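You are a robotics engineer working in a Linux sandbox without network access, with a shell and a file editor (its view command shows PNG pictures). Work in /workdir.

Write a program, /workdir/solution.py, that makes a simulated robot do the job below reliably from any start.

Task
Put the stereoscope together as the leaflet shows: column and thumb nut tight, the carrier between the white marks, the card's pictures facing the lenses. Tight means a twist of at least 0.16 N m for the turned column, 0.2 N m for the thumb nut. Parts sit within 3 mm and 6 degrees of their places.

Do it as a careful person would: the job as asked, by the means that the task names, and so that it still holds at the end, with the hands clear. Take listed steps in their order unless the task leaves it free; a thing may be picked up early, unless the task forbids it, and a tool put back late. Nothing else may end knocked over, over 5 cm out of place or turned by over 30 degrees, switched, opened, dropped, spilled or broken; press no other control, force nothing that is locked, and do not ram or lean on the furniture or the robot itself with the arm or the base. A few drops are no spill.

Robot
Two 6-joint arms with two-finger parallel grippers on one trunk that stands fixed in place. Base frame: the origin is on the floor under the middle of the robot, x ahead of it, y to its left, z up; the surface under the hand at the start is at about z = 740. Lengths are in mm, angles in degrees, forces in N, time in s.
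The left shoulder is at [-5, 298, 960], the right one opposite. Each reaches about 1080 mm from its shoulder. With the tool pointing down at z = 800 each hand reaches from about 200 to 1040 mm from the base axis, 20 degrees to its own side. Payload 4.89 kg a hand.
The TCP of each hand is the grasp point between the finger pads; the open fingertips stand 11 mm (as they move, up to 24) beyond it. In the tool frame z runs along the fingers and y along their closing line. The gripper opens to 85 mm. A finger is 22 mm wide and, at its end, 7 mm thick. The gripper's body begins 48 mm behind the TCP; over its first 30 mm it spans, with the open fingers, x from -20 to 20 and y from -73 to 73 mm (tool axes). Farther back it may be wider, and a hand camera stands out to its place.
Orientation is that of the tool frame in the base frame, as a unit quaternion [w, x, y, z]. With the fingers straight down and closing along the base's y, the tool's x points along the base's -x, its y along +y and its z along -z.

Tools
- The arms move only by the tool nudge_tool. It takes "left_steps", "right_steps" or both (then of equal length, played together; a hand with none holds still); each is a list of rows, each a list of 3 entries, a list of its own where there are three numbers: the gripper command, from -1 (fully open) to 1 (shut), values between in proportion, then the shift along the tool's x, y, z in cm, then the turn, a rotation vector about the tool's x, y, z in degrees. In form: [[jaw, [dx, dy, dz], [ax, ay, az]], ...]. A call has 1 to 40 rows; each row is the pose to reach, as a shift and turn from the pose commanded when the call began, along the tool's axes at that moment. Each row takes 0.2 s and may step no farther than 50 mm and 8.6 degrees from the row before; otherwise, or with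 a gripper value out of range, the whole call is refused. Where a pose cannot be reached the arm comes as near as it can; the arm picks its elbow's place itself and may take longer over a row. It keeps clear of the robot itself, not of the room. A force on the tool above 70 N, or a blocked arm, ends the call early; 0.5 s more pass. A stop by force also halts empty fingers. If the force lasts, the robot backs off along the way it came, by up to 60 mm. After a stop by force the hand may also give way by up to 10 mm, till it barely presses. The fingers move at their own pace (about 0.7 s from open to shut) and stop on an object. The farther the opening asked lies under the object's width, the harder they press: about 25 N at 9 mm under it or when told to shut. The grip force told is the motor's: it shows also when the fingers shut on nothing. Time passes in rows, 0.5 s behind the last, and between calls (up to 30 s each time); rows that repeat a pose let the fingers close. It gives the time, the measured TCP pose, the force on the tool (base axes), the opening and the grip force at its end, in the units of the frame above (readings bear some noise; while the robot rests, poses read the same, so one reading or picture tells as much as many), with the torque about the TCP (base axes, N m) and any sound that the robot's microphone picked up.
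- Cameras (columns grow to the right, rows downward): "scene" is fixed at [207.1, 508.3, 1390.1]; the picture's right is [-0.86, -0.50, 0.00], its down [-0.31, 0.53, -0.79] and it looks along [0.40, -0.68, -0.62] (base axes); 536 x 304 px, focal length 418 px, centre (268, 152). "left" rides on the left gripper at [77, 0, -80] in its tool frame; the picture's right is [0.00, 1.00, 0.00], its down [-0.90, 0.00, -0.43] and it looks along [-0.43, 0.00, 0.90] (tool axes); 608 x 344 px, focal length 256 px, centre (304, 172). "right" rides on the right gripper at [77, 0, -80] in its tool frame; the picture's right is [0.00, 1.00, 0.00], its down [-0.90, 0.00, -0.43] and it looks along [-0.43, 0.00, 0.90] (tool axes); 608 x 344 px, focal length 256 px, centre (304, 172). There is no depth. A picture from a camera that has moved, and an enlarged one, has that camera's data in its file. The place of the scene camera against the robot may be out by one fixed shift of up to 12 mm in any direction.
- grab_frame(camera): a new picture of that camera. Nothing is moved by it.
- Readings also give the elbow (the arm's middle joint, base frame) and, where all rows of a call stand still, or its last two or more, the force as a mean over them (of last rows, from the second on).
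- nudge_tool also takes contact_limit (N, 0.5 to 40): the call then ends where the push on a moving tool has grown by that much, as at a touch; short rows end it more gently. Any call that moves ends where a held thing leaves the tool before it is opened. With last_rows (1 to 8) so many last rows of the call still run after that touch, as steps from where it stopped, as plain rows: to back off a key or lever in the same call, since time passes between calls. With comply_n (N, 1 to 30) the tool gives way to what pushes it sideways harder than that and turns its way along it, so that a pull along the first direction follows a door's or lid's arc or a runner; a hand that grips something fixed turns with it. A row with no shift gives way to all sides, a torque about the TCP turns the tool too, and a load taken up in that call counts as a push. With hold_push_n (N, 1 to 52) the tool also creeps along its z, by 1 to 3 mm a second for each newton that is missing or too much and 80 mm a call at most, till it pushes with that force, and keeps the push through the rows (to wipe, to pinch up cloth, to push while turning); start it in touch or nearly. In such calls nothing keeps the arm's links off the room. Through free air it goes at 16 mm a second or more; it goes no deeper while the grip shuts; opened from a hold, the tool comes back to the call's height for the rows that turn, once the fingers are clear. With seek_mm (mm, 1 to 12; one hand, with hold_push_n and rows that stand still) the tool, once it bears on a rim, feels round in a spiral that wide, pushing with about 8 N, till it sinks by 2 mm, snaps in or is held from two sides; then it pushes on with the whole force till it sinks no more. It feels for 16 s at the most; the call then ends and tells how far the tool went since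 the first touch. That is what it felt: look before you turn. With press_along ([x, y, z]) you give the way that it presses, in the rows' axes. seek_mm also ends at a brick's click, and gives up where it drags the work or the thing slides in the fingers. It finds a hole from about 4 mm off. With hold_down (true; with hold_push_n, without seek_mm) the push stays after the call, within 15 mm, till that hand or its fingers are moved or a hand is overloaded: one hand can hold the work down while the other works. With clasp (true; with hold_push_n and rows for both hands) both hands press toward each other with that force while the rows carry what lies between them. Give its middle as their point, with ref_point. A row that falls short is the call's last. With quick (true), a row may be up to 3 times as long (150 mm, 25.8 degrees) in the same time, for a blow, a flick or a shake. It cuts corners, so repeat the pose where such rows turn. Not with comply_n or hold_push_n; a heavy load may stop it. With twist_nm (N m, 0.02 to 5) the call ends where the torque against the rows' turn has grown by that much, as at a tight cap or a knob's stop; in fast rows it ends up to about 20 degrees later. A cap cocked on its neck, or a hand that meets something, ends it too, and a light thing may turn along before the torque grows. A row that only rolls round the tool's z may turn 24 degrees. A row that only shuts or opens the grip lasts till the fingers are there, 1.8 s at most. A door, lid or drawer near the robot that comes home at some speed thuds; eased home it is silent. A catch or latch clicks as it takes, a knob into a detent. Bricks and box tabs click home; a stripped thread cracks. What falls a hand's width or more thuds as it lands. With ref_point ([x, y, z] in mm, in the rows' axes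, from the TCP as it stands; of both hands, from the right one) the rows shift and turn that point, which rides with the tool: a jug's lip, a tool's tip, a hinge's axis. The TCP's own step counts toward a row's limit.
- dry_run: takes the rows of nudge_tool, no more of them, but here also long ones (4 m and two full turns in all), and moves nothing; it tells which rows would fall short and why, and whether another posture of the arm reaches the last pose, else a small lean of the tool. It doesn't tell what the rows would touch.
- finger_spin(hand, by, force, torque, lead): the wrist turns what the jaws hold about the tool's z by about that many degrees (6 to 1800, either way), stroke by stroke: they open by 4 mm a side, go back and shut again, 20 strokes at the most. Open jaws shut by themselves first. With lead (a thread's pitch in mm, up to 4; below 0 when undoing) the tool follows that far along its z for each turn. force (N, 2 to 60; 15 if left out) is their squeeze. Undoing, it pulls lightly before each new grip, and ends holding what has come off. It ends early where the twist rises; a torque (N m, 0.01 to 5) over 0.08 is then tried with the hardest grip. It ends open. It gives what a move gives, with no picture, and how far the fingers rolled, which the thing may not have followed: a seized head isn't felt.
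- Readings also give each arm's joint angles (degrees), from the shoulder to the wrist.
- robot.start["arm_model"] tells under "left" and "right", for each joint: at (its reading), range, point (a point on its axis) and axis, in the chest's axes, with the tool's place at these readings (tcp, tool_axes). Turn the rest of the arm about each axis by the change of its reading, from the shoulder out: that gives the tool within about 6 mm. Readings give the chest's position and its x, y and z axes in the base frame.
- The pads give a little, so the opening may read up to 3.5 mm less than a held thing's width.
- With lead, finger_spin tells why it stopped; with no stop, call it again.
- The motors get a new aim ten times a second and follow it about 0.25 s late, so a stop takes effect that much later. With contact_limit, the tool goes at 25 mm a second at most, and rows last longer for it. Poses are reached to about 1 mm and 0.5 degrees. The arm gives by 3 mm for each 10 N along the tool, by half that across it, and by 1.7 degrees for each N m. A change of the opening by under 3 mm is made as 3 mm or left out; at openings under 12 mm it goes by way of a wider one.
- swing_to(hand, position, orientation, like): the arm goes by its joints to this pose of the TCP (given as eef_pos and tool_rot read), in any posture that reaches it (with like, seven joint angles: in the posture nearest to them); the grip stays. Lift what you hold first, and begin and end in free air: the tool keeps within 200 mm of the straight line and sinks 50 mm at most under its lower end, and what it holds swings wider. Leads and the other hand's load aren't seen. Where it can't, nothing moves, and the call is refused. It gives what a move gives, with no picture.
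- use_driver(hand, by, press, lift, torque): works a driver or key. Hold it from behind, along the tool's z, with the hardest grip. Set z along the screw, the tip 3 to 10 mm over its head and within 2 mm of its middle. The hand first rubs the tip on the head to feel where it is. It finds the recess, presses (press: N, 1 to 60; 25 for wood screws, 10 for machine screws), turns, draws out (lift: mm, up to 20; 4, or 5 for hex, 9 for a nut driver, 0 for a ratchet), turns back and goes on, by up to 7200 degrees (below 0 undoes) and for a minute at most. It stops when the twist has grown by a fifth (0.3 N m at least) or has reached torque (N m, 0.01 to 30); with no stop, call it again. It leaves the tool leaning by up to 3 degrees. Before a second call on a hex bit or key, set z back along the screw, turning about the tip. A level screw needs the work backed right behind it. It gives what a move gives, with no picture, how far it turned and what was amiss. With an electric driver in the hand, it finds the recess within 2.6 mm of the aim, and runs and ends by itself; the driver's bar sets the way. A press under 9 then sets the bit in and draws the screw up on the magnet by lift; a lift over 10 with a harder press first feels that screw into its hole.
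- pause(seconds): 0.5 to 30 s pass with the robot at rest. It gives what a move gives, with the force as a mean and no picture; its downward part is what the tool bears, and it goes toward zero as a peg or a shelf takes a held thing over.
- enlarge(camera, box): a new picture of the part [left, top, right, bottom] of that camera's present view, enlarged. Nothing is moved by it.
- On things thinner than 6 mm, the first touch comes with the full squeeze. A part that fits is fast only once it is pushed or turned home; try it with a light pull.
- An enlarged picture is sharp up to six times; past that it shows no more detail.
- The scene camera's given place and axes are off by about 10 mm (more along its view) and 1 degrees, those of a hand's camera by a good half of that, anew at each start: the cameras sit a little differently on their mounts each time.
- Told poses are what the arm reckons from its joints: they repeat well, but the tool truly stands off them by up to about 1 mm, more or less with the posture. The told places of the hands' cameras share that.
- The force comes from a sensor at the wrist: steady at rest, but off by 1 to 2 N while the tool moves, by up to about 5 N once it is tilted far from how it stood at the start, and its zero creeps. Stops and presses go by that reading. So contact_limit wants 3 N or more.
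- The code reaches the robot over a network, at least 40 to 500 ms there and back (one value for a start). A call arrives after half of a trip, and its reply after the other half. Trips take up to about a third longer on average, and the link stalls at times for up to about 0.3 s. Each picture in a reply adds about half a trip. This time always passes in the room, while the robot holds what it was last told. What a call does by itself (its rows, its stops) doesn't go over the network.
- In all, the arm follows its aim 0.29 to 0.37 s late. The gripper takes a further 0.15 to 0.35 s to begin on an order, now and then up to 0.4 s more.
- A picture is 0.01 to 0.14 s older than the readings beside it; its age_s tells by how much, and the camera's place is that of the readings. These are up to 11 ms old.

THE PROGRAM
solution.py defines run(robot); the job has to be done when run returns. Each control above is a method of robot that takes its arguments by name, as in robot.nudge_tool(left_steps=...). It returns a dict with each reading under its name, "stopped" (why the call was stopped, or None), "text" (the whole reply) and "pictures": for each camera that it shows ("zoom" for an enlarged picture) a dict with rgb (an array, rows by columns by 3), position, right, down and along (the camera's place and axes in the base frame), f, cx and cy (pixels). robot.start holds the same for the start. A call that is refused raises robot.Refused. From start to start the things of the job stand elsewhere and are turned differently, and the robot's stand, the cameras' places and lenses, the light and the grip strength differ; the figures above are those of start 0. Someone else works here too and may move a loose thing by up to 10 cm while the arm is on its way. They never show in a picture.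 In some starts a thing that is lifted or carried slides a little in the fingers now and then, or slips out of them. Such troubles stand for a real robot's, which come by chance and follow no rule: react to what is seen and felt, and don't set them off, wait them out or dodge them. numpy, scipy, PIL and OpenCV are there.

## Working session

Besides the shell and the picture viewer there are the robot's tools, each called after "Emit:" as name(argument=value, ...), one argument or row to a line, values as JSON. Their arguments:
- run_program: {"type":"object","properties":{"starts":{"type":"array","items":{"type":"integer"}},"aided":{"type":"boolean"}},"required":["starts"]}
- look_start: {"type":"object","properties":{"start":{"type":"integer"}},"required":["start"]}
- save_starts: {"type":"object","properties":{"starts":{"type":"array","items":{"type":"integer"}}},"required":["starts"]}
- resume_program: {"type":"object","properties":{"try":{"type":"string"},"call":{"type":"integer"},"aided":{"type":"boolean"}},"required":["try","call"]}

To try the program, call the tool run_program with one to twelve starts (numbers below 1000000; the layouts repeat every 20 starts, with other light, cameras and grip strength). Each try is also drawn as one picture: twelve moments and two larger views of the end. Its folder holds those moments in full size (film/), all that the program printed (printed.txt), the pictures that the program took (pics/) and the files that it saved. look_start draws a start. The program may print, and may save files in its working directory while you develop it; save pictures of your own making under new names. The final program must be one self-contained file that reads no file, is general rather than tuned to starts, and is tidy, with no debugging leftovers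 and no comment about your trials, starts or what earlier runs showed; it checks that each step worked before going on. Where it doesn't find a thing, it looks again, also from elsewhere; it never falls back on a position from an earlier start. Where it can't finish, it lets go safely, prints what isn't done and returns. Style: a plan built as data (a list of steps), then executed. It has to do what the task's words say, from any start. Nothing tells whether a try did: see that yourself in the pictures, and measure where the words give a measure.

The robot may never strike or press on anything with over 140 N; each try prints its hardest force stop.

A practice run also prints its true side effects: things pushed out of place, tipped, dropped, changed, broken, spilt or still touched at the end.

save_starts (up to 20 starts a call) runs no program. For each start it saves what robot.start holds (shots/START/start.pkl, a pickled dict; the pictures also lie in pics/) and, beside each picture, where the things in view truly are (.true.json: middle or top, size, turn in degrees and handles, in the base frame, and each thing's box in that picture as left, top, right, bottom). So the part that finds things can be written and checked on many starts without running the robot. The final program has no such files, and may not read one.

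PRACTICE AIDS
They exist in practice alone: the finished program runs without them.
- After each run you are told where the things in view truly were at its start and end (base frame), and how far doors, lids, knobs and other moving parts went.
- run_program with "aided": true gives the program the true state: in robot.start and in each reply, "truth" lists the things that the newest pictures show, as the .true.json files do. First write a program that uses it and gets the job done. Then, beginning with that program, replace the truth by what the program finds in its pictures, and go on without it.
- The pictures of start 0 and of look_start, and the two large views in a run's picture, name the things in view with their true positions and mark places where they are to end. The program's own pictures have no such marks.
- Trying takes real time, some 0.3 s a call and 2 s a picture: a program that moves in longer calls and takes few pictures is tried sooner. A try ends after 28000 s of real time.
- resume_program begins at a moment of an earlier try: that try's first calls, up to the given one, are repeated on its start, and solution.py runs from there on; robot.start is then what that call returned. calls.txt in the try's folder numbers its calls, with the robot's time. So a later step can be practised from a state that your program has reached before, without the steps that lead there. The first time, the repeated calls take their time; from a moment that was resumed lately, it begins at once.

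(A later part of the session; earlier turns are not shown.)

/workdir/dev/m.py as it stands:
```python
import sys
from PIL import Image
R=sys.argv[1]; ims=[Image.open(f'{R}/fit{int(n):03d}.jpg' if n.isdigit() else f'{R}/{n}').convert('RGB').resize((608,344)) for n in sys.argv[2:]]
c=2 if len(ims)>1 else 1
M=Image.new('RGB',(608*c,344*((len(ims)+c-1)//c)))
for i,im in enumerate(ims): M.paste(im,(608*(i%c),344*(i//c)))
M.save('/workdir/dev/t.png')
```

View /workdir/runs/027_start47/film.png

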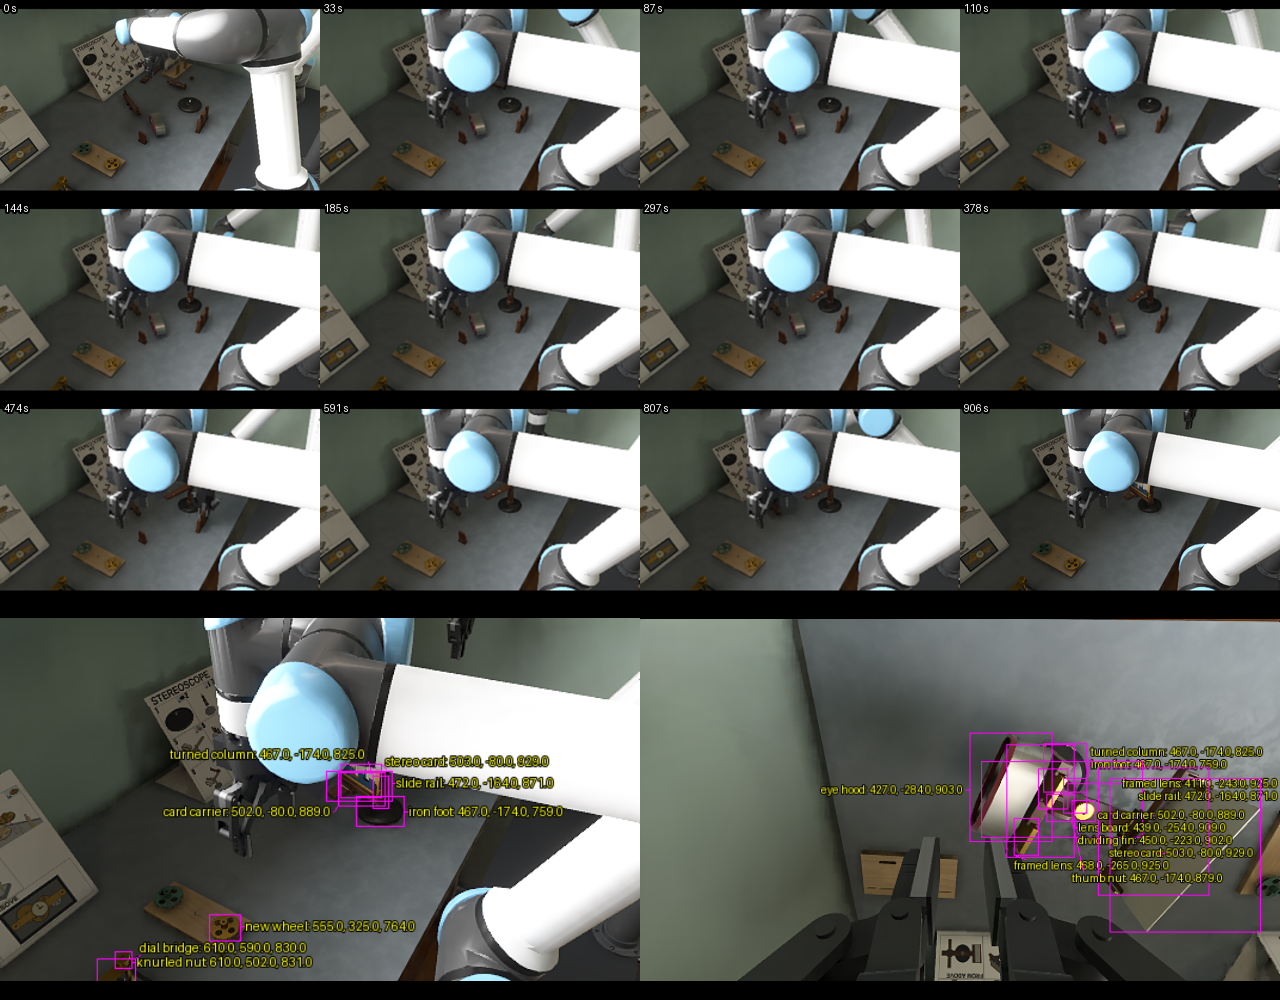

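```bash
cd /workdir; grep -v "^    call" runs/027_start47/log.txt | cut -c1-210
```

```text
  calibrate: right [-1.68  1.57  4.98  0.77  0.21 -0.55] [0.76, 0.66] cpu=7.4
  examine foot n=8 e=0.77 c=0.70 d=[ 0.2 -0.3  0.2  0.1 -0.   0.5] at=[ 468.1 -173.4  740.2] yaw=-14.5 tilt=0.1 ERR=[1.1 0.6 0.2] T63/0
  examine holder n=8 e=0.68 c=0.64 d=[ 0.6 -0.8  0.6 -0.1 -0.  -1. ] at=[ 690.6 -443.9  740.6] yaw=-3.5 tilt=0.1
  examine leaflet n=8 e=0.66 c=0.78 d=[-0.7 -1.8 -0.5 -0.2 -0.1 -1.2] at=[ 868.8 -183.8  739.5] yaw=-1.2 tilt=0.3
  examine rail n=8 e=0.70 c=0.59 d=[ 0.  -0.6  0.4  0.  -0.  -0.5] at=[ 802.  -384.   740.4] yaw=91.6 tilt=0.0 ERR=[1.7 0.  0.4] T92/0
  examine hood n=8 e=0.70 c=0.69 d=[-1.5  0.5  1.7 -0.  -0.1  2. ] at=[520.4  58.6 741.7] yaw=-134.5 tilt=0.1 ERR=[ 1.5 -0.3  1.5] T-134/0
  examine nut n=8 e=0.72 c=0.57 d=[-0.5 -1.6  0.  -0.  -0.  -0.3] at=[ 569.1 -405.4  740. ] yaw=-15.3 tilt=0.0 ERR=[1.1 0.6 0. ] T-92/0
  examine column n=8 e=0.26 c=0.46 d=[-2.9 -2.4  0.  -0.   0.  -1.3] at=[533.6 155.4 740. ] yaw=-16.3 tilt=0.0 ERR=[-79.4 447.4  43. ] T-1/92
  examine column n=8 e=0.26 c=0.39 d=[-1.5  0.7  0.1 -0.  -0.  -0.2] at=[ 352.7 -114.9  740.1] yaw=-15.2 tilt=0.0 ERR=[-260.3  177.1   43.1] T-1/92
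  examine column n=8 e=0.24 c=0.37 d=[ 0.3 -0.5 -0.1 -0.  -0.  -0.6] at=[351.2 -95.6 739.9] yaw=-15.6 tilt=0.0 ERR=[-261.8  196.4   42.9] T-1/92
  examine column n=8 e=0.74 c=0.68 d=[ 0.3  3.   1.9  1.5 -0.3  0.3] at=[ 554.9 -291.   758.4] yaw=108.3 tilt=92.0 ERR=[0.8 0.6 0.4] T-1/92
  examine carrier n=8 e=0.71 c=0.55 d=[-0.4 -1.2  0.8 -0.  -0.  -0.9] at=[720.8 -18.  740.8] yaw=58.6 tilt=0.0 ERR=[ 1.8 -0.   0.8] T59/0
  examine board n=8 e=0.68 c=0.60 d=[  1.5 -10.1   0.3   0.   -0.    1.1] at=[355.8 -72.  740.3] yaw=3.1 tilt=0.0 ERR=[0.8 1.  0.3] T3/0
  examine fin n=8 e=0.74 c=0.68 d=[ 1.6 -1.   0.3  0.   0.   3.8] at=[532.5 155.8 740.3] yaw=-3.7 tilt=0.0 ERR=[1.5 0.8 0.3] T-4/0
  examine card n=8 e=0.85 c=0.78 d=[-0.9 -0.1  0.3 -0.1  0.9 -0.1] at=[ 724.6 -446.1  747. ] yaw=-3.6 tilt=0.9 ERR=[0.3 0.  1.5] T-3/0
  examine lens n=8 e=0.71 c=0.69 d=[-0.4 -0.2 -0.7 -0.4  0.1  0.1] at=[ 658.  -397.   745.8] yaw=-3.4 tilt=0.4 ERR=[ 1.1  0.2 -0.2] T-3/0
  examine lens n=8 e=0.71 c=0.64 d=[ 0.4 -0.8 -0.2 -0.5 -0.3  1.3] at=[ 653.2 -487.5  746.4] yaw=-2.3 tilt=0.7 ERR=[ 1.  -0.2  0.4] T-3/0
  survey: wall -581.0 mount [-1.88  1.81  4.83  0.88  0.27 -0.71] cpu=25.8
===== column t 39.4 call 23
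  confirm#1 foot n=3 0.73 last=0.68 d=[0.2 0.2 0.1 0.  0.  0.6] at=[ 467.9 -173.2  740.1] yaw=-13.1 tilt=0.0 ERR=[0.9 0.8 0.1] T63/0
  examine#2 column n=1 e=0.74 c=0.51 d=[ 0.5 -0.   0.5  0.  -0.2  0.3] at=[ 555.2 -290.7  757.9] yaw=106.7 tilt=92.0 ERR=[ 1.1  0.7 -0.2] T-1/92
  confirm#3 column n=2 0.69 last=0.64 d=[-0.7 -0.1 -0.2  0.   0.4  0.3] at=[ 554.9 -290.8  758.6] yaw=108.9 tilt=92.4 ERR=[0.9 0.6 0.2] T-1/92
  confirm#4 column n=3 0.68 last=0.63 d=[ 0.3 -0.1 -0.2  0.  -0.5 -0.4] at=[ 554.8 -290.8  758.4] yaw=106.0 tilt=91.9 ERR=[0.7 0.5 0.4] T-1/92
  weigh: -1.54 
  take: right (0, 0, 42) reach 8 lean 45 cost 3.81 opening 31.6 share 0.79 TRUE-in-tool=[-11.9   0.6   4.1] est=[-12.1   0.    3.3] T-15/92 est105/92 
  weigh: 0.15 
  grip#5 column share=0.74/0.79 change=[ 0. -0.  0.  0. -0.  0.] seen-grip=[ 0.5  0.3 -0.8  0.5 -0.1 -0. ] TRUE-in-tool=[-12.2  -0.4   3.7] est=[-12.1   0.    3.3] T144/0 est-30/0
  lower: 0.3 [ 0.  -0.3  0.3  0.1 -0.1  0.1] 
  examine#6 column n=1 e=0.72 c=0.58 d=[ 0.9 -0.3 -0.4 -0.  -0.1  0.7] at=[ 660.6 -161.7  739.6] yaw=-29.3 tilt=0.1 ERR=[ 1.6 -0.6 -0.4] T144/0
  confirm#7 column n=2 0.68 last=0.72 d=[ 0.1  0.8  0.2  0.1 -0.1 -0.3] at=[ 660.7 -160.9  739.8] yaw=0.4 tilt=0.1 ERR=[ 1.6  0.  -0.2] T144/0
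  confirm#8 column n=3 0.70 last=0.77 d=[ 0.1 -0.2 -0.3  0.  -0.  -0.8] at=[ 660.7 -161.1  739.6] yaw=-0.4 tilt=0.2 ERR=[ 1.6 -0.2 -0.4] T144/0
  weigh: -0.81 
  take: right (0, 0, 75) reach 18 lean 0 cost 0.00 opening 28.7 share 0.75 TRUE-in-tool=[ 2.2 -0.1 21.2] est=[ 0.4  0.  21.6] T144/0 est0/0 
  rolls: (-160, 160) 
  weigh: 0.19 
  grip#9 column share=0.83/0.75 change=[ 0.  0. -0.  0. -0. -0.] seen-grip=[-0.  -0.1 -0.3 -0.1 -0.  -0. ] TRUE-in-tool=[-0.2  0.6 21.4] est=[ 0.4  0.  21.6] T-42/0 est175/0
  confirm#10 foot n=4 0.85 last=0.78 d=[-0.  -0.1  0.1  0.  -0.  -0. ] at=[ 467.9 -173.3  741. ] yaw=-12.1 tilt=0.1 ERR=[0.9 0.6 1. ] T63/0
  lower: 3.5 [ 0.1  0.4  3.5  0.1  0.3 -0.2] 
  examine#11 column n=1 e=0.78 c=0.75 d=[-0.3  0.2 -0.1 -0.   0.1 -0.5] at=[ 468.2 -173.6  765.9] yaw=174.1 tilt=0.1 ERR=[ 1.1  0.4 -0.1] T-31/0
  examine#12 column n=1 e=0.78 c=0.74 d=[-0.5 -0.2 -0.1 -0.   0.1 -0.6] at=[ 468.3 -173.6  765.9] yaw=174.0 tilt=0.2 ERR=[ 1.1  0.4 -0.1] T-31/0
  fits: column True [-0.3  0.2 -0.1 -0.   0.1  0. ] 
  choose_bearing: 80.0 cpu=33.4
===== rail t 190.0 call 89
  confirm#13 column n=2 0.78 last=0.75 d=[ 0.1 -0.   0.  -0.1  0.1 -0.2] at=[ 468.  -173.6  766. ] yaw=173.9 tilt=0.1 ERR=[0.9 0.4 0. ] T-31/0
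  examine#14 rail n=1 e=0.64 c=0.59 d=[-1.   0.5  0.1  0.   0.1 -0.3] at=[ 801.2 -384.6  740.7] yaw=91.4 tilt=0.1 ERR=[ 1.  -0.6  0.7] T92/0
  confirm#15 rail n=2 0.67 last=0.72 d=[ 0.1  0.1 -0.   0.   0.1  0.1] at=[ 801.1 -384.5  740.6] yaw=91.4 tilt=0.1 ERR=[ 0.9 -0.5  0.6] T92/0
  confirm#16 rail n=3 0.70 last=0.79 d=[ 0.1 -0.   0.2  0.  -0.  -0. ] at=[ 801.2 -384.4  740.8] yaw=91.4 tilt=0.1 ERR=[ 0.9 -0.4  0.8] T92/0
  weigh: -2.17 
  take: right (60, 0, 8) reach 5.5 lean 0 cost 1.21 opening 31.9 share 0.83 TRUE-in-tool=[49.2  0.7 15.7] est=[49.6  0.  14.9] T92/0 est91/0 
  weigh: -0.39 
  grip#17 rail share=0.80/0.83 change=[ 0. -0. -0. -0.  0. -0.] seen-grip=[ 0.3 -0.  -0.2  0.1 -0.1  0. ] TRUE-in-tool=[49.6 -0.1 15.4] est=[49.6  0.  14.9] T80/0 est80/0
  confirm#18 foot n=3 0.71 last=0.47 d=[ 0.2 -0.   0.6 -0.   0.   0.1] at=[ 468.1 -173.4  741.5] yaw=-12.0 tilt=0.1 ERR=[1.1 0.6 1.5] T63/0
  lower: 0.8 [ 0.3 -0.7  0.8 -0.2 -0.1 -0.1] 
  examine#19 rail n=1 e=0.82 c=0.24 d=[ 1.  -0.7  0.7  0.  -0.1  0.2] at=[ 468.7 -172.8  860.7] yaw=80.0 tilt=0.1 ERR=[0.4 1.1 0.7] T80/0
  examine#20 rail n=1 e=0.82 c=0.24 d=[0.5 0.1 0.4 0.3 0.1 0.2] at=[ 468.6 -173.   861.2] yaw=80.0 tilt=0.2 ERR=[0.4 0.8 1.2] T80/0
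  fits: rail True [ 1.  -0.7  0.7  0.  -0.1  0. ] 
===== nut t 269.2 call 116
  confirm#21 column n=2 0.67 last=0.63 d=[ 0.2 -0.3  0.5 -0.2 -0.   0.2] at=[ 467.9 -173.3  766.5] yaw=174.1 tilt=0.2 ERR=[0.9 0.5 0.5] T-31/0
  examine#22 nut n=1 e=0.85 c=0.65 d=[ 0.4 -1.8 -0.  -0.  -0.   0.4] at=[ 569.3 -407.1  739.8] yaw=-14.7 tilt=0.0 ERR=[ 1.3 -1.1 -0.2] T-92/0
  confirm#23 nut n=2 0.83 last=0.81 d=[-0.2  0.8  1.  -0.  -0.   0.1] at=[ 569.4 -406.3  740.9] yaw=-14.6 tilt=0.0 ERR=[ 1.4 -0.3  0.9] T-92/0
  confirm#24 nut n=3 0.84 last=0.82 d=[-0.1  0.3  0.2  0.  -0.   0.2] at=[ 569.3 -406.   741.1] yaw=-14.4 tilt=0.0 ERR=[1.3 0.  1.1] T-92/0
  weigh: -1.49 
  take: right (0, 0, 9) reach 5.5 lean 0 cost 0.20 opening 26.4 share 0.89 TRUE-in-tool=[ 1.4 -0.1 21.6] est=[ 0.2  0.  20.5] T-92/0 est-15/0 
  rolls: (-160, 160) 
  weigh: -0.58 
  grip#25 nut share=0.90/0.89 change=[ 0.  0.  0. -0.  0.  0.] seen-grip=[ 1.3  0.1 -1.9 -0.1 -1.5  0. ] TRUE-in-tool=[ 0.5  0.2 21.8] est=[ 0.2  0.  20.5] T97/1 est175/0
  confirm#26 foot n=3 0.87 last=0.84 d=[-0.1 -0.2  0.4  0.   0.   0. ] at=[ 468.  -173.6  741.9] yaw=-12.0 tilt=0.1 ERR=[1.  0.3 1.9] T63/0
  lower: 8.7 [ 0.5 -0.2  8.7  0.  -0.1 -0.2] 
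  examine#27 nut n=1 e=0.90 c=0.08 d=[-0.2 -0.9  0.1 -0.1  0.  -0.7] at=[ 468.2 -172.8  872.1] yaw=173.9 tilt=0.1 ERR=[1.2 1.2 0.1] T70/0
  examine#28 nut n=1 e=0.90 c=0.08 d=[-0.8 -1.  -0.1 -1.3  0.3 -1.5] at=[ 468.4 -172.5  871.9] yaw=173.1 tilt=1.3 ERR=[ 1.3  1.4 -0.1] T70/0
  examine#29 nut n=2 e=0.86 c=0.52 d=[ 0.2 -0.3  1.6 -0.  -0.  -1.8] at=[ 467.7 -173.4  873.6] yaw=172.8 tilt=0.0 ERR=[0.7 0.6 1.6] T70/0
  examine#30 nut n=2 e=0.87 c=0.52 d=[-0.2 -0.1  1.8 -0.  -0.6 -1.5] at=[ 467.6 -173.3  873.8] yaw=173.1 tilt=0.6 ERR=[0.7 0.7 1.8] T70/0
  fits: nut True [ 0.3 -0.3  1.6 -0.  -0.  -0. ] 
  follow_rail: at=[ 468.5 -173.5  861.5] yaw=69.0 tilt=0.1 ERR=[ 0.  -0.1  1.5] T69/0 cpu=3.0
===== hood t 404.6 call 180
  confirm#31 rail n=2 0.84 last=0.80 d=[ 0.3 -0.5  0.9 -0.1  0.2 -0. ] at=[ 469.1 -173.4  860.9] yaw=69.0 tilt=0.2 ERR=[ 0.7 -0.   0.9] T69/0
  examine#32 hood n=1 e=0.77 c=0.76 d=[-0.4 -0.3  0.  -0.   0.1  0.3] at=[519.6  59.2 741.4] yaw=-134.3 tilt=0.0 ERR=[0.6 0.2 1.2] T-134/0
  confirm#33 hood n=2 0.73 last=0.66 d=[ 0.1 -0.1  0.3  0.   0.1 -0.1] at=[519.5  59.2 741.7] yaw=-134.4 tilt=0.1 ERR=[0.4 0.2 1.5] T-134/0
  confirm#34 hood n=3 0.69 last=0.55 d=[-0.1  0.2 -0.3 -0.   0.1 -0.1] at=[519.7  59.2 741.4] yaw=-134.5 tilt=0.3 ERR=[0.6 0.1 1.2] T-134/0
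  weigh: -1.43 
  take: right (0, 0, 60) reach 14 lean 0 cost 0.27 opening 46.7 share 0.60 TRUE-in-tool=[-0.3  0.5 38.5] est=[ 0.1  0.  37.3] T-134/0 est-134/0 
  weigh: -0.74 
  grip#35 hood share=0.78/0.60 change=[ 0.  0.  0.  0. -0.  0.] seen-grip=[-0.1 -0.1 -0.7 -0.2  0.  -0.2] TRUE-in-tool=[ 1.1 -0.4 38.9] est=[ 0.1  0.  37.3] T69/1 est69/0
  confirm#36 rail n=3 0.84 last=0.76 d=[-0.1 -0.1  0.1  0.1  0.  -0.1] at=[ 469.1 -173.5  861.1] yaw=68.9 tilt=0.2 ERR=[ 0.7 -0.2  1. ] T69/0
  lower: 1.6 [ 0.4 -0.6  1.6 -0.  -0.4  0.1] 
  examine#37 hood n=1 e=0.81 c=0.71 d=[ 0.2 -0.8  0.6  0.2  0.1 -0. ] at=[ 427.5 -283.7  872.6] yaw=68.9 tilt=0.2 ERR=[1.6 0.3 0.3] T69/0
  examine#38 hood n=1 e=0.82 c=0.70 d=[-0.7  0.3 -0.7  0.9  0.9 -0.2] at=[ 426.9 -284.   872.9] yaw=68.9 tilt=1.1 ERR=[1.5 0.1 0.6] T69/0
  fits: hood True [ 0.2 -0.8  0.6  0.2  0.1 -0. ] 
===== board t 455.0 call 205
  confirm#39 rail n=2 0.81 last=0.72 d=[ 0.4  0.2  1.5 -0.2  0.2  0.1] at=[ 469.1 -173.1  861.5] yaw=69.0 tilt=0.3 ERR=[0.7 0.3 1.4] T69/0
  examine#40 board n=1 e=0.85 c=0.64 d=[ 1.1  0.1  0.2  0.1 -0.2 -0. ] at=[356.4 -72.4 740. ] yaw=3.2 tilt=0.2 ERR=[ 1.2  0.5 -0. ] T3/0
  confirm#41 board n=2 0.79 last=0.69 d=[ 0.4 -0.1  0.9 -0.   0.1 -0. ] at=[356.  -72.4 740.8] yaw=-176.8 tilt=0.3 ERR=[0.8 0.6 0.8] T3/0
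  confirm#42 board n=3 0.74 last=0.63 d=[ 0.1 -0.   0.3 -0.1  0.   0.1] at=[355.8 -72.4 741.1] yaw=-176.8 tilt=0.4 ERR=[0.6 0.5 1.1] T3/0
  weigh: -0.57 
  take: right (0, 0, 69) reach 5 lean 0 cost 0.26 opening 13.9 share 0.77 TRUE-in-tool=[-0.3  1.2 52.1] est=[-0.9  0.  51. ] T3/1 est-177/0 
  weigh: -0.54 
  grip#43 board share=0.78/0.77 change=[ 0. -0.  0.  0.  0.  0.] seen-grip=[ 0.8 -0.7 -1.1 -0.6 -0.7 -0.3] TRUE-in-tool=[-0.4 -0.1 51.9] est=[-0.9  0.  51. ] T-111/0 est69/0
  confirm#44 rail n=3 0.81 last=0.81 d=[-0.1  0.2  0.5 -0.   0.1 -0.2] at=[ 468.9 -173.1  862. ] yaw=68.9 tilt=0.4 ERR=[0.5 0.3 1.9] T69/0
  lower: 1.0 [-0.4 -0.5  1.  -0.2 -0.2 -0.1] 
  examine#45 board n=1 e=0.83 c=0.47 d=[ 0.5 -1.4  0.4 -0.4 -0.2 -0.3] at=[ 439.7 -252.4  872.4] yaw=68.6 tilt=0.5 ERR=[1.4 0.6 0.4] T-111/0
  examine#46 board n=1 e=0.83 c=0.46 d=[ 0.9 -0.9 -0.4 -0.5  0.  -0.2] at=[ 439.8 -252.4  872.6] yaw=68.6 tilt=0.7 ERR=[1.4 0.7 0.6] T-111/0
  fits: board True [ 0.5 -1.4  0.4 -0.4 -0.2 -0.3] 
===== lens 1 t 508.7 call 234
  confirm#47 board n=2 0.80 last=0.85 d=[-0.7  0.4  0.4 -0.2  0.4  0.2] at=[ 439.1 -252.9  872.4] yaw=68.7 tilt=0.5 ERR=[1.1 0.4 0.4] T-111/0
  examine#48 lens n=1 e=0.84 c=0.21 d=[-0.6 -0.9 -0.2  0.5 -0.4 -1.2] at=[ 657.8 -397.1  745.5] yaw=-4.2 tilt=0.8 ERR=[ 0.4 -0.3 -0.5] T-3/0
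  confirm#49 lens n=2 0.86 last=0.88 d=[ 0.3  0.5  0.8 -0.2  0.7  0.3] at=[ 658.1 -396.7  746.2] yaw=-3.9 tilt=0.2 ERR=[1.1 0.2 0.2] T-3/0
  confirm#50 lens n=3 0.87 last=0.85 d=[-0.  -0.  -0.  -0.  -0.1  0.1] at=[ 658.1 -396.7  746.2] yaw=-3.8 tilt=0.2 ERR=[1.1 0.2 0.2] T-3/0
  weigh: -0.62 
  take: right (0, 0, 60) reach 11 lean 0 cost 0.32 opening 6.1 share 0.84 TRUE-in-tool=[-0.7 -0.9 40.6] est=[-0.3  0.  40.4] T-4/0 est-4/0 
  weigh: -1.05 
  grip#51 lens share=0.86/0.84 change=[-0.1  3.1  0.4  2.9  0.1  0.1] seen-grip=[ 0.2 -4.  -1.4 -2.4 -0.1 -0.2] TRUE-in-tool=[ 0.6 -0.2 40.2] est=[ 1.  -0.1 40. ] T69/0 est69/3
  confirm#52 board n=3 0.78 last=0.73 d=[-0.  -0.1  0.1 -0.1  0.  -0. ] at=[ 439.1 -252.9  872.5] yaw=68.7 tilt=0.5 ERR=[1.1 0.4 0.5] T-111/0
  lower: 54.0 [-0.1  0.4 54.   0.3  0.  -0.1] 
  lower: 53.8 [-0.4  0.1 53.8 -0.4  0.   0. ] 
  lower: 53.8 [ 0.  -0.6 53.8  0.2  0.  -0.1] 
  lower: 54.0 [ 0.1  0.3 54.  -0.1 -0.   0. ] 
  lower: 54.1 [-0.1 -0.2 54.1 -0.1 -0.   0. ] 
  lower: 53.8 [ 0.1  0.2 53.8 -0.1 -0.   0. ] 
  feel: 53.8 [ 1.8 -1.5 53.8 -0.3 -0.1 -0.8] 
  grip#53 lens share=0.86/0.84 change=[-0.  0. -0. -0. -0.  0.] seen-grip=[ 0.2 -4.  -1.4 -2.4 -0.1 -0.2] TRUE-in-tool=[ 0.2 -0.7 40.1] est=[ 1.  -0.1 40. ] T69/3 est69/0
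  confirm#54 board n=4 0.76 last=0.61 d=[ 0.   0.   0.   0.1 -0.  -0.1] at=[ 439.1 -252.9  872.5] yaw=68.6 tilt=0.5 ERR=[0.1 0.4 0.5] T-112/0
  lower: 53.8 [-0.1  0.2 53.8 -0.3 -0.2 -0. ] 
  lower: 53.9 [ 0.1 -0.1 53.9  0.   0.2 -0. ] 
  lower: 53.8 [-0.4  0.3 53.8  0.   0.2 -0. ] 
  lower: 53.8 [ 0.5 -0.5 53.8  0.1 -0.4 -0. ] 
  lower: 53.9 [-0.5  0.1 53.9  0.   0.2 -0. ] 
  lower: 53.9 [-0.1  0.3 53.9  0.   0.2 -0. ] 
  feel: 53.4 [ 1.6 -1.3 53.4  0.2  0.1 -0.7] 
  grip#55 lens share=0.85/0.84 change=[-0.  0. -0. -0. -0.  0.] seen-grip=[ 0.2 -4.  -1.4 -2.4 -0.1 -0.2] TRUE-in-tool=[-0.4 -1.  40.4] est=[ 1.  -0.1 40. ] T69/3 est69/0
  confirm#56 board n=5 0.74 last=0.60 d=[ 0.1  0.   0.   0.1 -0.  -0.1] at=[ 439.1 -252.8  872.5] yaw=68.6 tilt=0.4 ERR=[0.1 0.4 0.5] T-112/0
  lower: 53.7 [ 0.6 -0.2 53.7 -0.2 -0.3 -0.1] 
  lower: 53.8 [ 0.2 -0.4 53.8  0.   0.1 -0.1] 
  lower: 54.0 [ 0.3 -0.3 54.  -0.2 -0.3  0.4] 
  lower: -0.2 [-0.6  0.7 -0.2  0.2  0.  -0.1] 
  examine#57 lens n=1 e=0.88 c=0.54 d=[-0.9 -1.8  0.2 -0.   0.   0.2] at=[ 411.6 -242.8  892.2] yaw=68.7 tilt=0.0 ERR=[0.6 0.2 0.2] T69/0
  examine#58 lens n=1 e=0.88 c=0.53 d=[-0.  -2.6  2.   0.5  0.2  0.2] at=[ 409.8 -242.5  893.8] yaw=68.7 tilt=0.7 ERR=[-0.7  0.5  1.8] T69/0
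  fits: lens 1 True [-0.9 -1.8  0.2 -0.   0.   0.2] 
===== lens 2 t 686.2 call 322
  confirm#59 board n=2 0.76 last=0.84 d=[-0.7 -1.4  0.8 -0.2  0.5  0.3] at=[ 440.2 -254.   872.8] yaw=68.9 tilt=0.5 ERR=[1.2 0.3 0.8] T-111/0
  examine#60 lens n=1 e=0.81 c=0.56 d=[-0.9 -0.  -0.1  0.3  0.7 -2. ] at=[ 652.8 -487.1  746.1] yaw=-4.2 tilt=0.5 ERR=[0.8 0.1 0.1] T-3/0
  confirm#61 lens n=2 0.86 last=0.86 d=[-0.1 -0.2 -0.2  0.  -0.   0.2] at=[ 652.7 -487.4  745.9] yaw=-4.0 tilt=0.5 ERR=[ 0.7 -0.1 -0.1] T-3/0
  confirm#62 lens n=3 0.87 last=0.84 d=[ 0.1  0.2 -0.   0.2 -0.1  0. ] at=[ 652.8 -487.2  745.8] yaw=-4.0 tilt=0.3 ERR=[ 0.7 -0.  -0.2] T-3/0
  weigh: -1.53 
  take: right (0, 0, 60) reach 4 lean 24 cost 1.70 opening 6.1 share 0.78 TRUE-in-tool=[12.8 -1.2 44.2] est=[11.9  0.  44.8] T-4/0 est-4/0 
  weigh: -0.16 
  grip#63 lens share=0.89/0.78 change=[ 0. -0.  0.  0. -0.  0.] seen-grip=[ 0.  -0.8 -0.5 -0.1  0.  -0.1] TRUE-in-tool=[12.8 -0.3 45.1] est=[11.9  0.  44.8] T69/0 est69/0
  confirm#64 board n=3 0.77 last=0.79 d=[ 0.1  0.1  0.2  0.   0.1 -0.1] at=[ 440.1 -254.   873. ] yaw=68.8 tilt=0.6 ERR=[1.2 0.4 1. ] T-111/0
  lower: 0.3 [ 0.  -0.6  0.3 -0.2  0.2 -0.1] 
  examine#65 lens n=1 e=0.84 c=0.59 d=[ 0.2 -0.3  0.1  0.  -0.   0.1] at=[ 469.4 -264.9  892.1] yaw=68.9 tilt=0.0 ERR=[1.4 0.1 0.1] T69/0
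  examine#66 lens n=1 e=0.85 c=0.60 d=[ 0.2  1.   0.7 -0.4 -0.3  0.2] at=[ 468.8 -264.6  893. ] yaw=68.9 tilt=0.6 ERR=[0.5 0.5 1. ] T69/0
  fits: lens 2 True [ 0.2 -0.3  0.1  0.  -0.   0.1] 
===== fin t 739.6 call 348
  confirm#67 rail n=2 0.82 last=0.83 d=[-0.3 -0.2  1.2 -0.1  0.2  1. ] at=[ 469.  -173.4  861.2] yaw=69.8 tilt=0.2 ERR=[ 0.4 -0.   1.2] T70/0
  examine#68 fin n=1 e=0.72 c=0.62 d=[-0.1 -0.5 -0.3 -0.1  0.   0.1] at=[531.1 155.4 739.7] yaw=-3.7 tilt=0.0 ERR=[ 0.1  0.4 -0.3] T-4/0
  confirm#69 fin n=2 0.74 last=0.76 d=[ 0.2  0.2  0.2 -0.   0.  -0.3] at=[531.4 155.6 739.9] yaw=-4.0 tilt=0.0 ERR=[ 0.4  0.6 -0.1] T-4/0
  confirm#70 fin n=3 0.80 last=0.87 d=[ 0.1 -0.   0.1  0.  -0.  -0. ] at=[531.4 155.6 739.9] yaw=-4.0 tilt=0.0 ERR=[ 0.4  0.6 -0.1] T-4/0
  weigh: -1.46 
  take: right (0, 0, 46) reach 12 lean 0 cost 0.14 opening 6.1 share 0.87 TRUE-in-tool=[ 0.6 -0.3 28. ] est=[ 0.2  0.  28.1] T-4/0 est-4/0 
  weigh: -0.47 
  grip#71 fin share=0.89/0.87 change=[-0. -0. -0. -0.  0. -0.] seen-grip=[ 0.1  0.3 -0.   0.4 -0.4  0.2] TRUE-in-tool=[ 0.6  0.4 28.5] est=[ 0.2  0.  28.1] T70/0 est70/0
  confirm#72 rail n=3 0.80 last=0.70 d=[-0.1 -0.   0.1 -0.   0.  -0. ] at=[ 468.9 -173.5  861.3] yaw=69.8 tilt=0.2 ERR=[ 0.4 -0.1  1.2] T70/0
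  lower: 0.0 [0.5 0.2 0.  0.  0.1 0.4] 
  examine#73 fin n=1 e=0.87 c=0.23 d=[ 0.5  0.1  0.   0.  -0.   0.2] at=[ 450.7 -222.8  872. ] yaw=70.1 tilt=0.0 ERR=[0.7 0.2 0. ] T70/0
  examine#74 fin n=1 e=0.88 c=0.23 d=[ 0.6 -0.  -0.1  0.  -0.9 -0.2] at=[ 450.9 -222.2  872. ] yaw=70.0 tilt=0.8 ERR=[ 0.8  0.4 -0. ] T70/0
  fits: fin True [ 0.5  0.1  0.   0.  -0.   0.2] 
===== carrier t 786.8 call 375
  confirm#75 rail n=2 0.90 last=0.90 d=[ 0.4  0.9  0.7  0.4 -0.1  0. ] at=[ 468.2 -172.9  860.7] yaw=69.8 tilt=0.4 ERR=[-0.3  0.5  0.7] T70/0
  examine#76 carrier n=1 e=0.74 c=0.85 d=[-0.9  0.8 -0.4  0.   0.   0.1] at=[718.8 -17.9 739.8] yaw=58.8 tilt=0.1 ERR=[-0.3  0.  -0.2] T59/0
  confirm#77 carrier n=2 0.71 last=0.70 d=[ 0.4 -0.2  0.7 -0.1  0.  -0. ] at=[719.1 -17.7 740.5] yaw=58.7 tilt=0.1 ERR=[0.  0.3 0.5] T59/0
  confirm#78 carrier n=3 0.72 last=0.73 d=[-0.  -0.1  0.1 -0.1  0.   0. ] at=[719.1 -17.8 740.6] yaw=58.8 tilt=0.1 ERR=[0.1 0.2 0.6] T59/0
  weigh: -1.54 
  take: right (0, 0, 19) reach 4.5 lean 0 cost 0.29 opening 22.0 share 0.77 TRUE-in-tool=[-0.1 -0.2 10.1] est=[-0.1  0.   9.5] T59/0 est59/0 
  weigh: -0.3 
  grip#79 carrier share=0.88/0.77 change=[-0.  -0.9 -1.4 -1.2 -0.   0. ] seen-grip=[ 0.1 -0.8 -0.5 -0.4  0.1 -0.2] TRUE-in-tool=[-0.5 -0.3 10.1] est=[-0.4 -0.1 10.9] T70/0 est70/2
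  confirm#80 rail n=3 0.86 last=0.78 d=[-0.1 -0.   0.3 -0.1  0.  -0.1] at=[ 468.2 -172.9  861. ] yaw=69.8 tilt=0.3 ERR=[-0.3  0.4  1. ] T70/0
  lower: -0.3 [ 0.2 -0.2 -0.3 -0.1  0.1  0.1] 
  examine#81 carrier n=1 e=0.83 c=0.43 d=[ 0.4 -0.7 -0.4 -0.2  0.  -0.3] at=[503.6 -78.9 859.6] yaw=69.5 tilt=0.2 ERR=[ 1.5  0.1 -0.4] T70/0
  examine#82 carrier n=1 e=0.83 c=0.43 d=[ 0.3 -0.6 -0.4 -0.3 -0.  -0.4] at=[503.7 -79.  859.3] yaw=69.5 tilt=0.4 ERR=[ 1.5  0.1 -0.7] T70/0
  fits: carrier True [ 0.4 -0.7 -0.4 -0.2  0.  -0.3] 
===== card t 831.5 call 401
  confirm#83 carrier n=2 0.70 last=0.80 d=[-1.   0.4 -0.4 -0.6  0.3  0.4] at=[502.9 -79.7 859.6] yaw=69.9 tilt=0.7 ERR=[ 0.6 -0.5 -0.4] T70/0
  examine#84 card n=1 e=0.88 c=0.83 d=[  0.1  -1.3  -0.5  -0.1  -0.  179.8] at=[ 724.7 -446.5  746.7] yaw=176.3 tilt=0.8 ERR=[ 0.3 -0.4  1.2] T-3/0
  examine#85 card n=1 e=0.88 c=0.85 d=[ 0.   0.1 -0.3  0.   0.1  0.1] at=[ 724.7 -446.6  746.4] yaw=176.3 tilt=0.7 ERR=[ 0.2 -0.4  0.9] T-3/0
  confirm#86 card n=2 0.80 last=0.70 d=[ 0.3  0.1 -0.4  0.2  0.1  0.2] at=[ 724.3 -446.7  746. ] yaw=176.6 tilt=0.7 ERR=[-0.2 -0.4  0.5] T-3/0
  confirm#87 card n=3 0.80 last=0.77 d=[-0.  -0.  -0.1  0.   0.   0. ] at=[ 724.3 -446.7  745.9] yaw=176.6 tilt=0.6 ERR=[-0.3 -0.4  0.4] T-3/0
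  weigh: -1.25 
  take: right (0, 0, 78) reach 10 lean 12 cost 0.87 opening 2.0 share 0.83 TRUE-in-tool=[-7.1  0.7 46.5] est=[-6.6  0.  47.2] T-3/0 est176/0 
  weigh: -0.97 
  grip#88 card share=0.74/0.83 change=[ 0. -0.  0. -0. -0. -0.] seen-grip=[ 0.7  1.2  0.4  0.8 -0.3 -0.1] TRUE-in-tool=[-7.3 -0.5 46.6] est=[-6.6  0.  47.2] T-110/0 est70/0
  confirm#89 carrier n=3 0.71 last=0.42 d=[-0.4 -0.1 -0.4 -0.   0.3 -0.1] at=[502.8 -80.  859.2] yaw=69.8 tilt=0.9 ERR=[ 0.6 -0.6 -0.8] T70/0
  lower: 0.1 [-0.   0.1  0.1 -0.  -0.   0.2] 
  examine#90 card n=1 e=0.92 c=0.16 d=[-0.1 -1.1  0.  -0.   0.3  0. ] at=[503.7 -80.2 884. ] yaw=69.8 tilt=0.3 ERR=[ 0.8  0.  -0.5] T-110/0
  examine#91 card n=1 e=0.92 c=0.16 d=[-0.1 -1.4  0.2 -0.1  0.3 -0.2] at=[503.9 -80.3 884.3] yaw=69.8 tilt=0.3 ERR=[ 0.9 -0.  -0.2] T-110/0
  fits: card True [-0.1 -1.1  0.  -0.   0.3  0. ] 
===== inspect t 883.0 call 428
  confirm#92 rail n=4 0.75 last=0.73 d=[-0.2 -1.   0.4 -0.2 -0.   0. ] at=[ 469.1 -173.5  861.4] yaw=69.8 tilt=0.1 ERR=[ 0.5 -0.1  1.4] T70/0
  examine#93 hood n=4 e=0.69 c=0.72 d=[-0.3  0.7  1.4  0.2  0.3 -0.5] at=[ 427.6 -284.3  873.4] yaw=69.3 tilt=0.3 ERR=[ 0.8 -0.2  1.2] T70/0
  examine#94 hood n=4 e=0.73 c=0.73 d=[-1.1  0.2  1.2  0.9  1.   0.1] at=[ 426.9 -284.7  873.8] yaw=68.9 tilt=1.5 ERR=[ 0.7 -0.3  1.5] T70/0
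  fits: hood True [-0.3  0.7  1.4  0.2  0.3 -0.5] 
  examine#95 board n=4 e=0.65 c=0.48 d=[-0.8 -0.8  0.2 -0.3  0.4 -1. ] at=[ 440.3 -254.3  872.2] yaw=68.8 tilt=0.5 ERR=[1.2 0.  0.2] T-111/0
  examine#96 board n=4 e=0.65 c=0.48 d=[-0.4 -0.3 -0.7 -0.2 -0.   0.1] at=[ 440.3 -254.4  872.3] yaw=68.9 tilt=0.6 ERR=[ 1.2 -0.   0.3] T-111/0
  fits: board True [-0.8 -0.8  0.2 -0.3  0.4 -1. ] 
  examine#97 lens n=4 e=0.76 c=0.63 d=[-0.2 -0.2 -0.1 -0.   0.   0.1] at=[ 411.5 -243.2  891.9] yaw=69.0 tilt=0.0 ERR=[ 0.5 -0.2 -0.1] T69/0
  examine#98 lens n=4 e=0.76 c=0.63 d=[-0.4 -0.1 -0.3 -0.1  0.   0.2] at=[ 411.5 -243.3  891.9] yaw=69.0 tilt=0.1 ERR=[ 0.5 -0.2 -0.1] T69/0
  fits: lens 1 True [-0.2 -0.2 -0.1 -0.   0.   0.1] 
  examine#99 lens n=4 e=0.74 c=0.61 d=[ 0.2  0.2  0.2 -0.1  0.  -0.3] at=[ 469.  -265.   892.2] yaw=68.6 tilt=0.1 ERR=[1.  0.  0.2] T69/0
  examine#100 lens n=4 e=0.74 c=0.63 d=[-0.5 -0.2  0.2 -0.6  0.3 -0.2] at=[ 469.3 -265.4  892.3] yaw=68.7 tilt=0.7 ERR=[ 1.1 -0.1  0.3] T69/0
  fits: lens 2 True [ 0.2  0.2  0.2 -0.1  0.  -0.3] 
  examine#101 fin n=4 e=0.60 c=0.64 d=[ 0.1 -0.3  0.4 -0.3 -0.   0.5] at=[ 451.1 -223.3  872.4] yaw=70.3 tilt=0.3 ERR=[ 1.  -0.3  0.4] T70/0
  examine#102 fin n=4 e=0.60 c=0.63 d=[-0.4 -0.8  0.5 -0.6 -0.   0.2] at=[ 451.3 -223.4  872.5] yaw=70.3 tilt=0.6 ERR=[ 1.  -0.3  0.5] T70/0
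  fits: fin True [ 0.1 -0.3  0.4 -0.3 -0.   0.5] 
  examine#103 carrier n=4 e=0.61 c=0.55 d=[-0.3  0.3  1.8 -0.3 -0.   0.1] at=[503.1 -79.9 861.8] yaw=69.9 tilt=0.3 ERR=[1.  0.2 1.8] T70/0
  examine#104 carrier n=4 e=0.62 c=0.55 d=[ 0.3 -0.2  2.7  0.3 -0.7  0.1] at=[503.1 -79.8 861.9] yaw=69.9 tilt=0.4 ERR=[0.9 0.2 1.9] T70/0
  fits: carrier True [-0.3  0.3  1.8 -0.3 -0.   0.1] 
  examine#105 card n=4 e=0.84 c=0.35 d=[ -0.3  -0.9   0.6   0.3   0.3 179.8] at=[503.8 -80.4 884.6] yaw=-110.2 tilt=0.2 ERR=[ 0.7 -0.2  0.1] T-110/0
  examine#106 card n=4 e=0.84 c=0.34 d=[  -0.4   -0.2    0.6   -0.1   -0.4 -180. ] at=[503.7 -80.6 884.7] yaw=-110.2 tilt=0.4 ERR=[ 0.7 -0.3  0.2] T-110/0
  examine#107 card n=2 e=0.83 c=0.78 d=[ 0.7 -0.3  0.1 -0.1 -0.2 -0.2] at=[503.5 -79.2 884.1] yaw=69.8 tilt=0.2 ERR=[ 0.4  0.6 -0.4] T-110/0
  examine#108 card n=2 e=0.83 c=0.78 d=[ 1.3  0.5  0.2 -0.2 -0.8 -0. ] at=[503.7 -78.8 884.2] yaw=69.7 tilt=0.6 ERR=[ 0.4  0.8 -0.3] T-110/0
  fits: card True [ 0.7 -0.3  0.1 -0.1 -0.2 -0.2] 
#### The stereoscope is put together.
```

```bash
cd /workdir; python3 dev/m.py runs/027_start47 84 48 51 53 105 107 106 92
```

```text
(no output)
```

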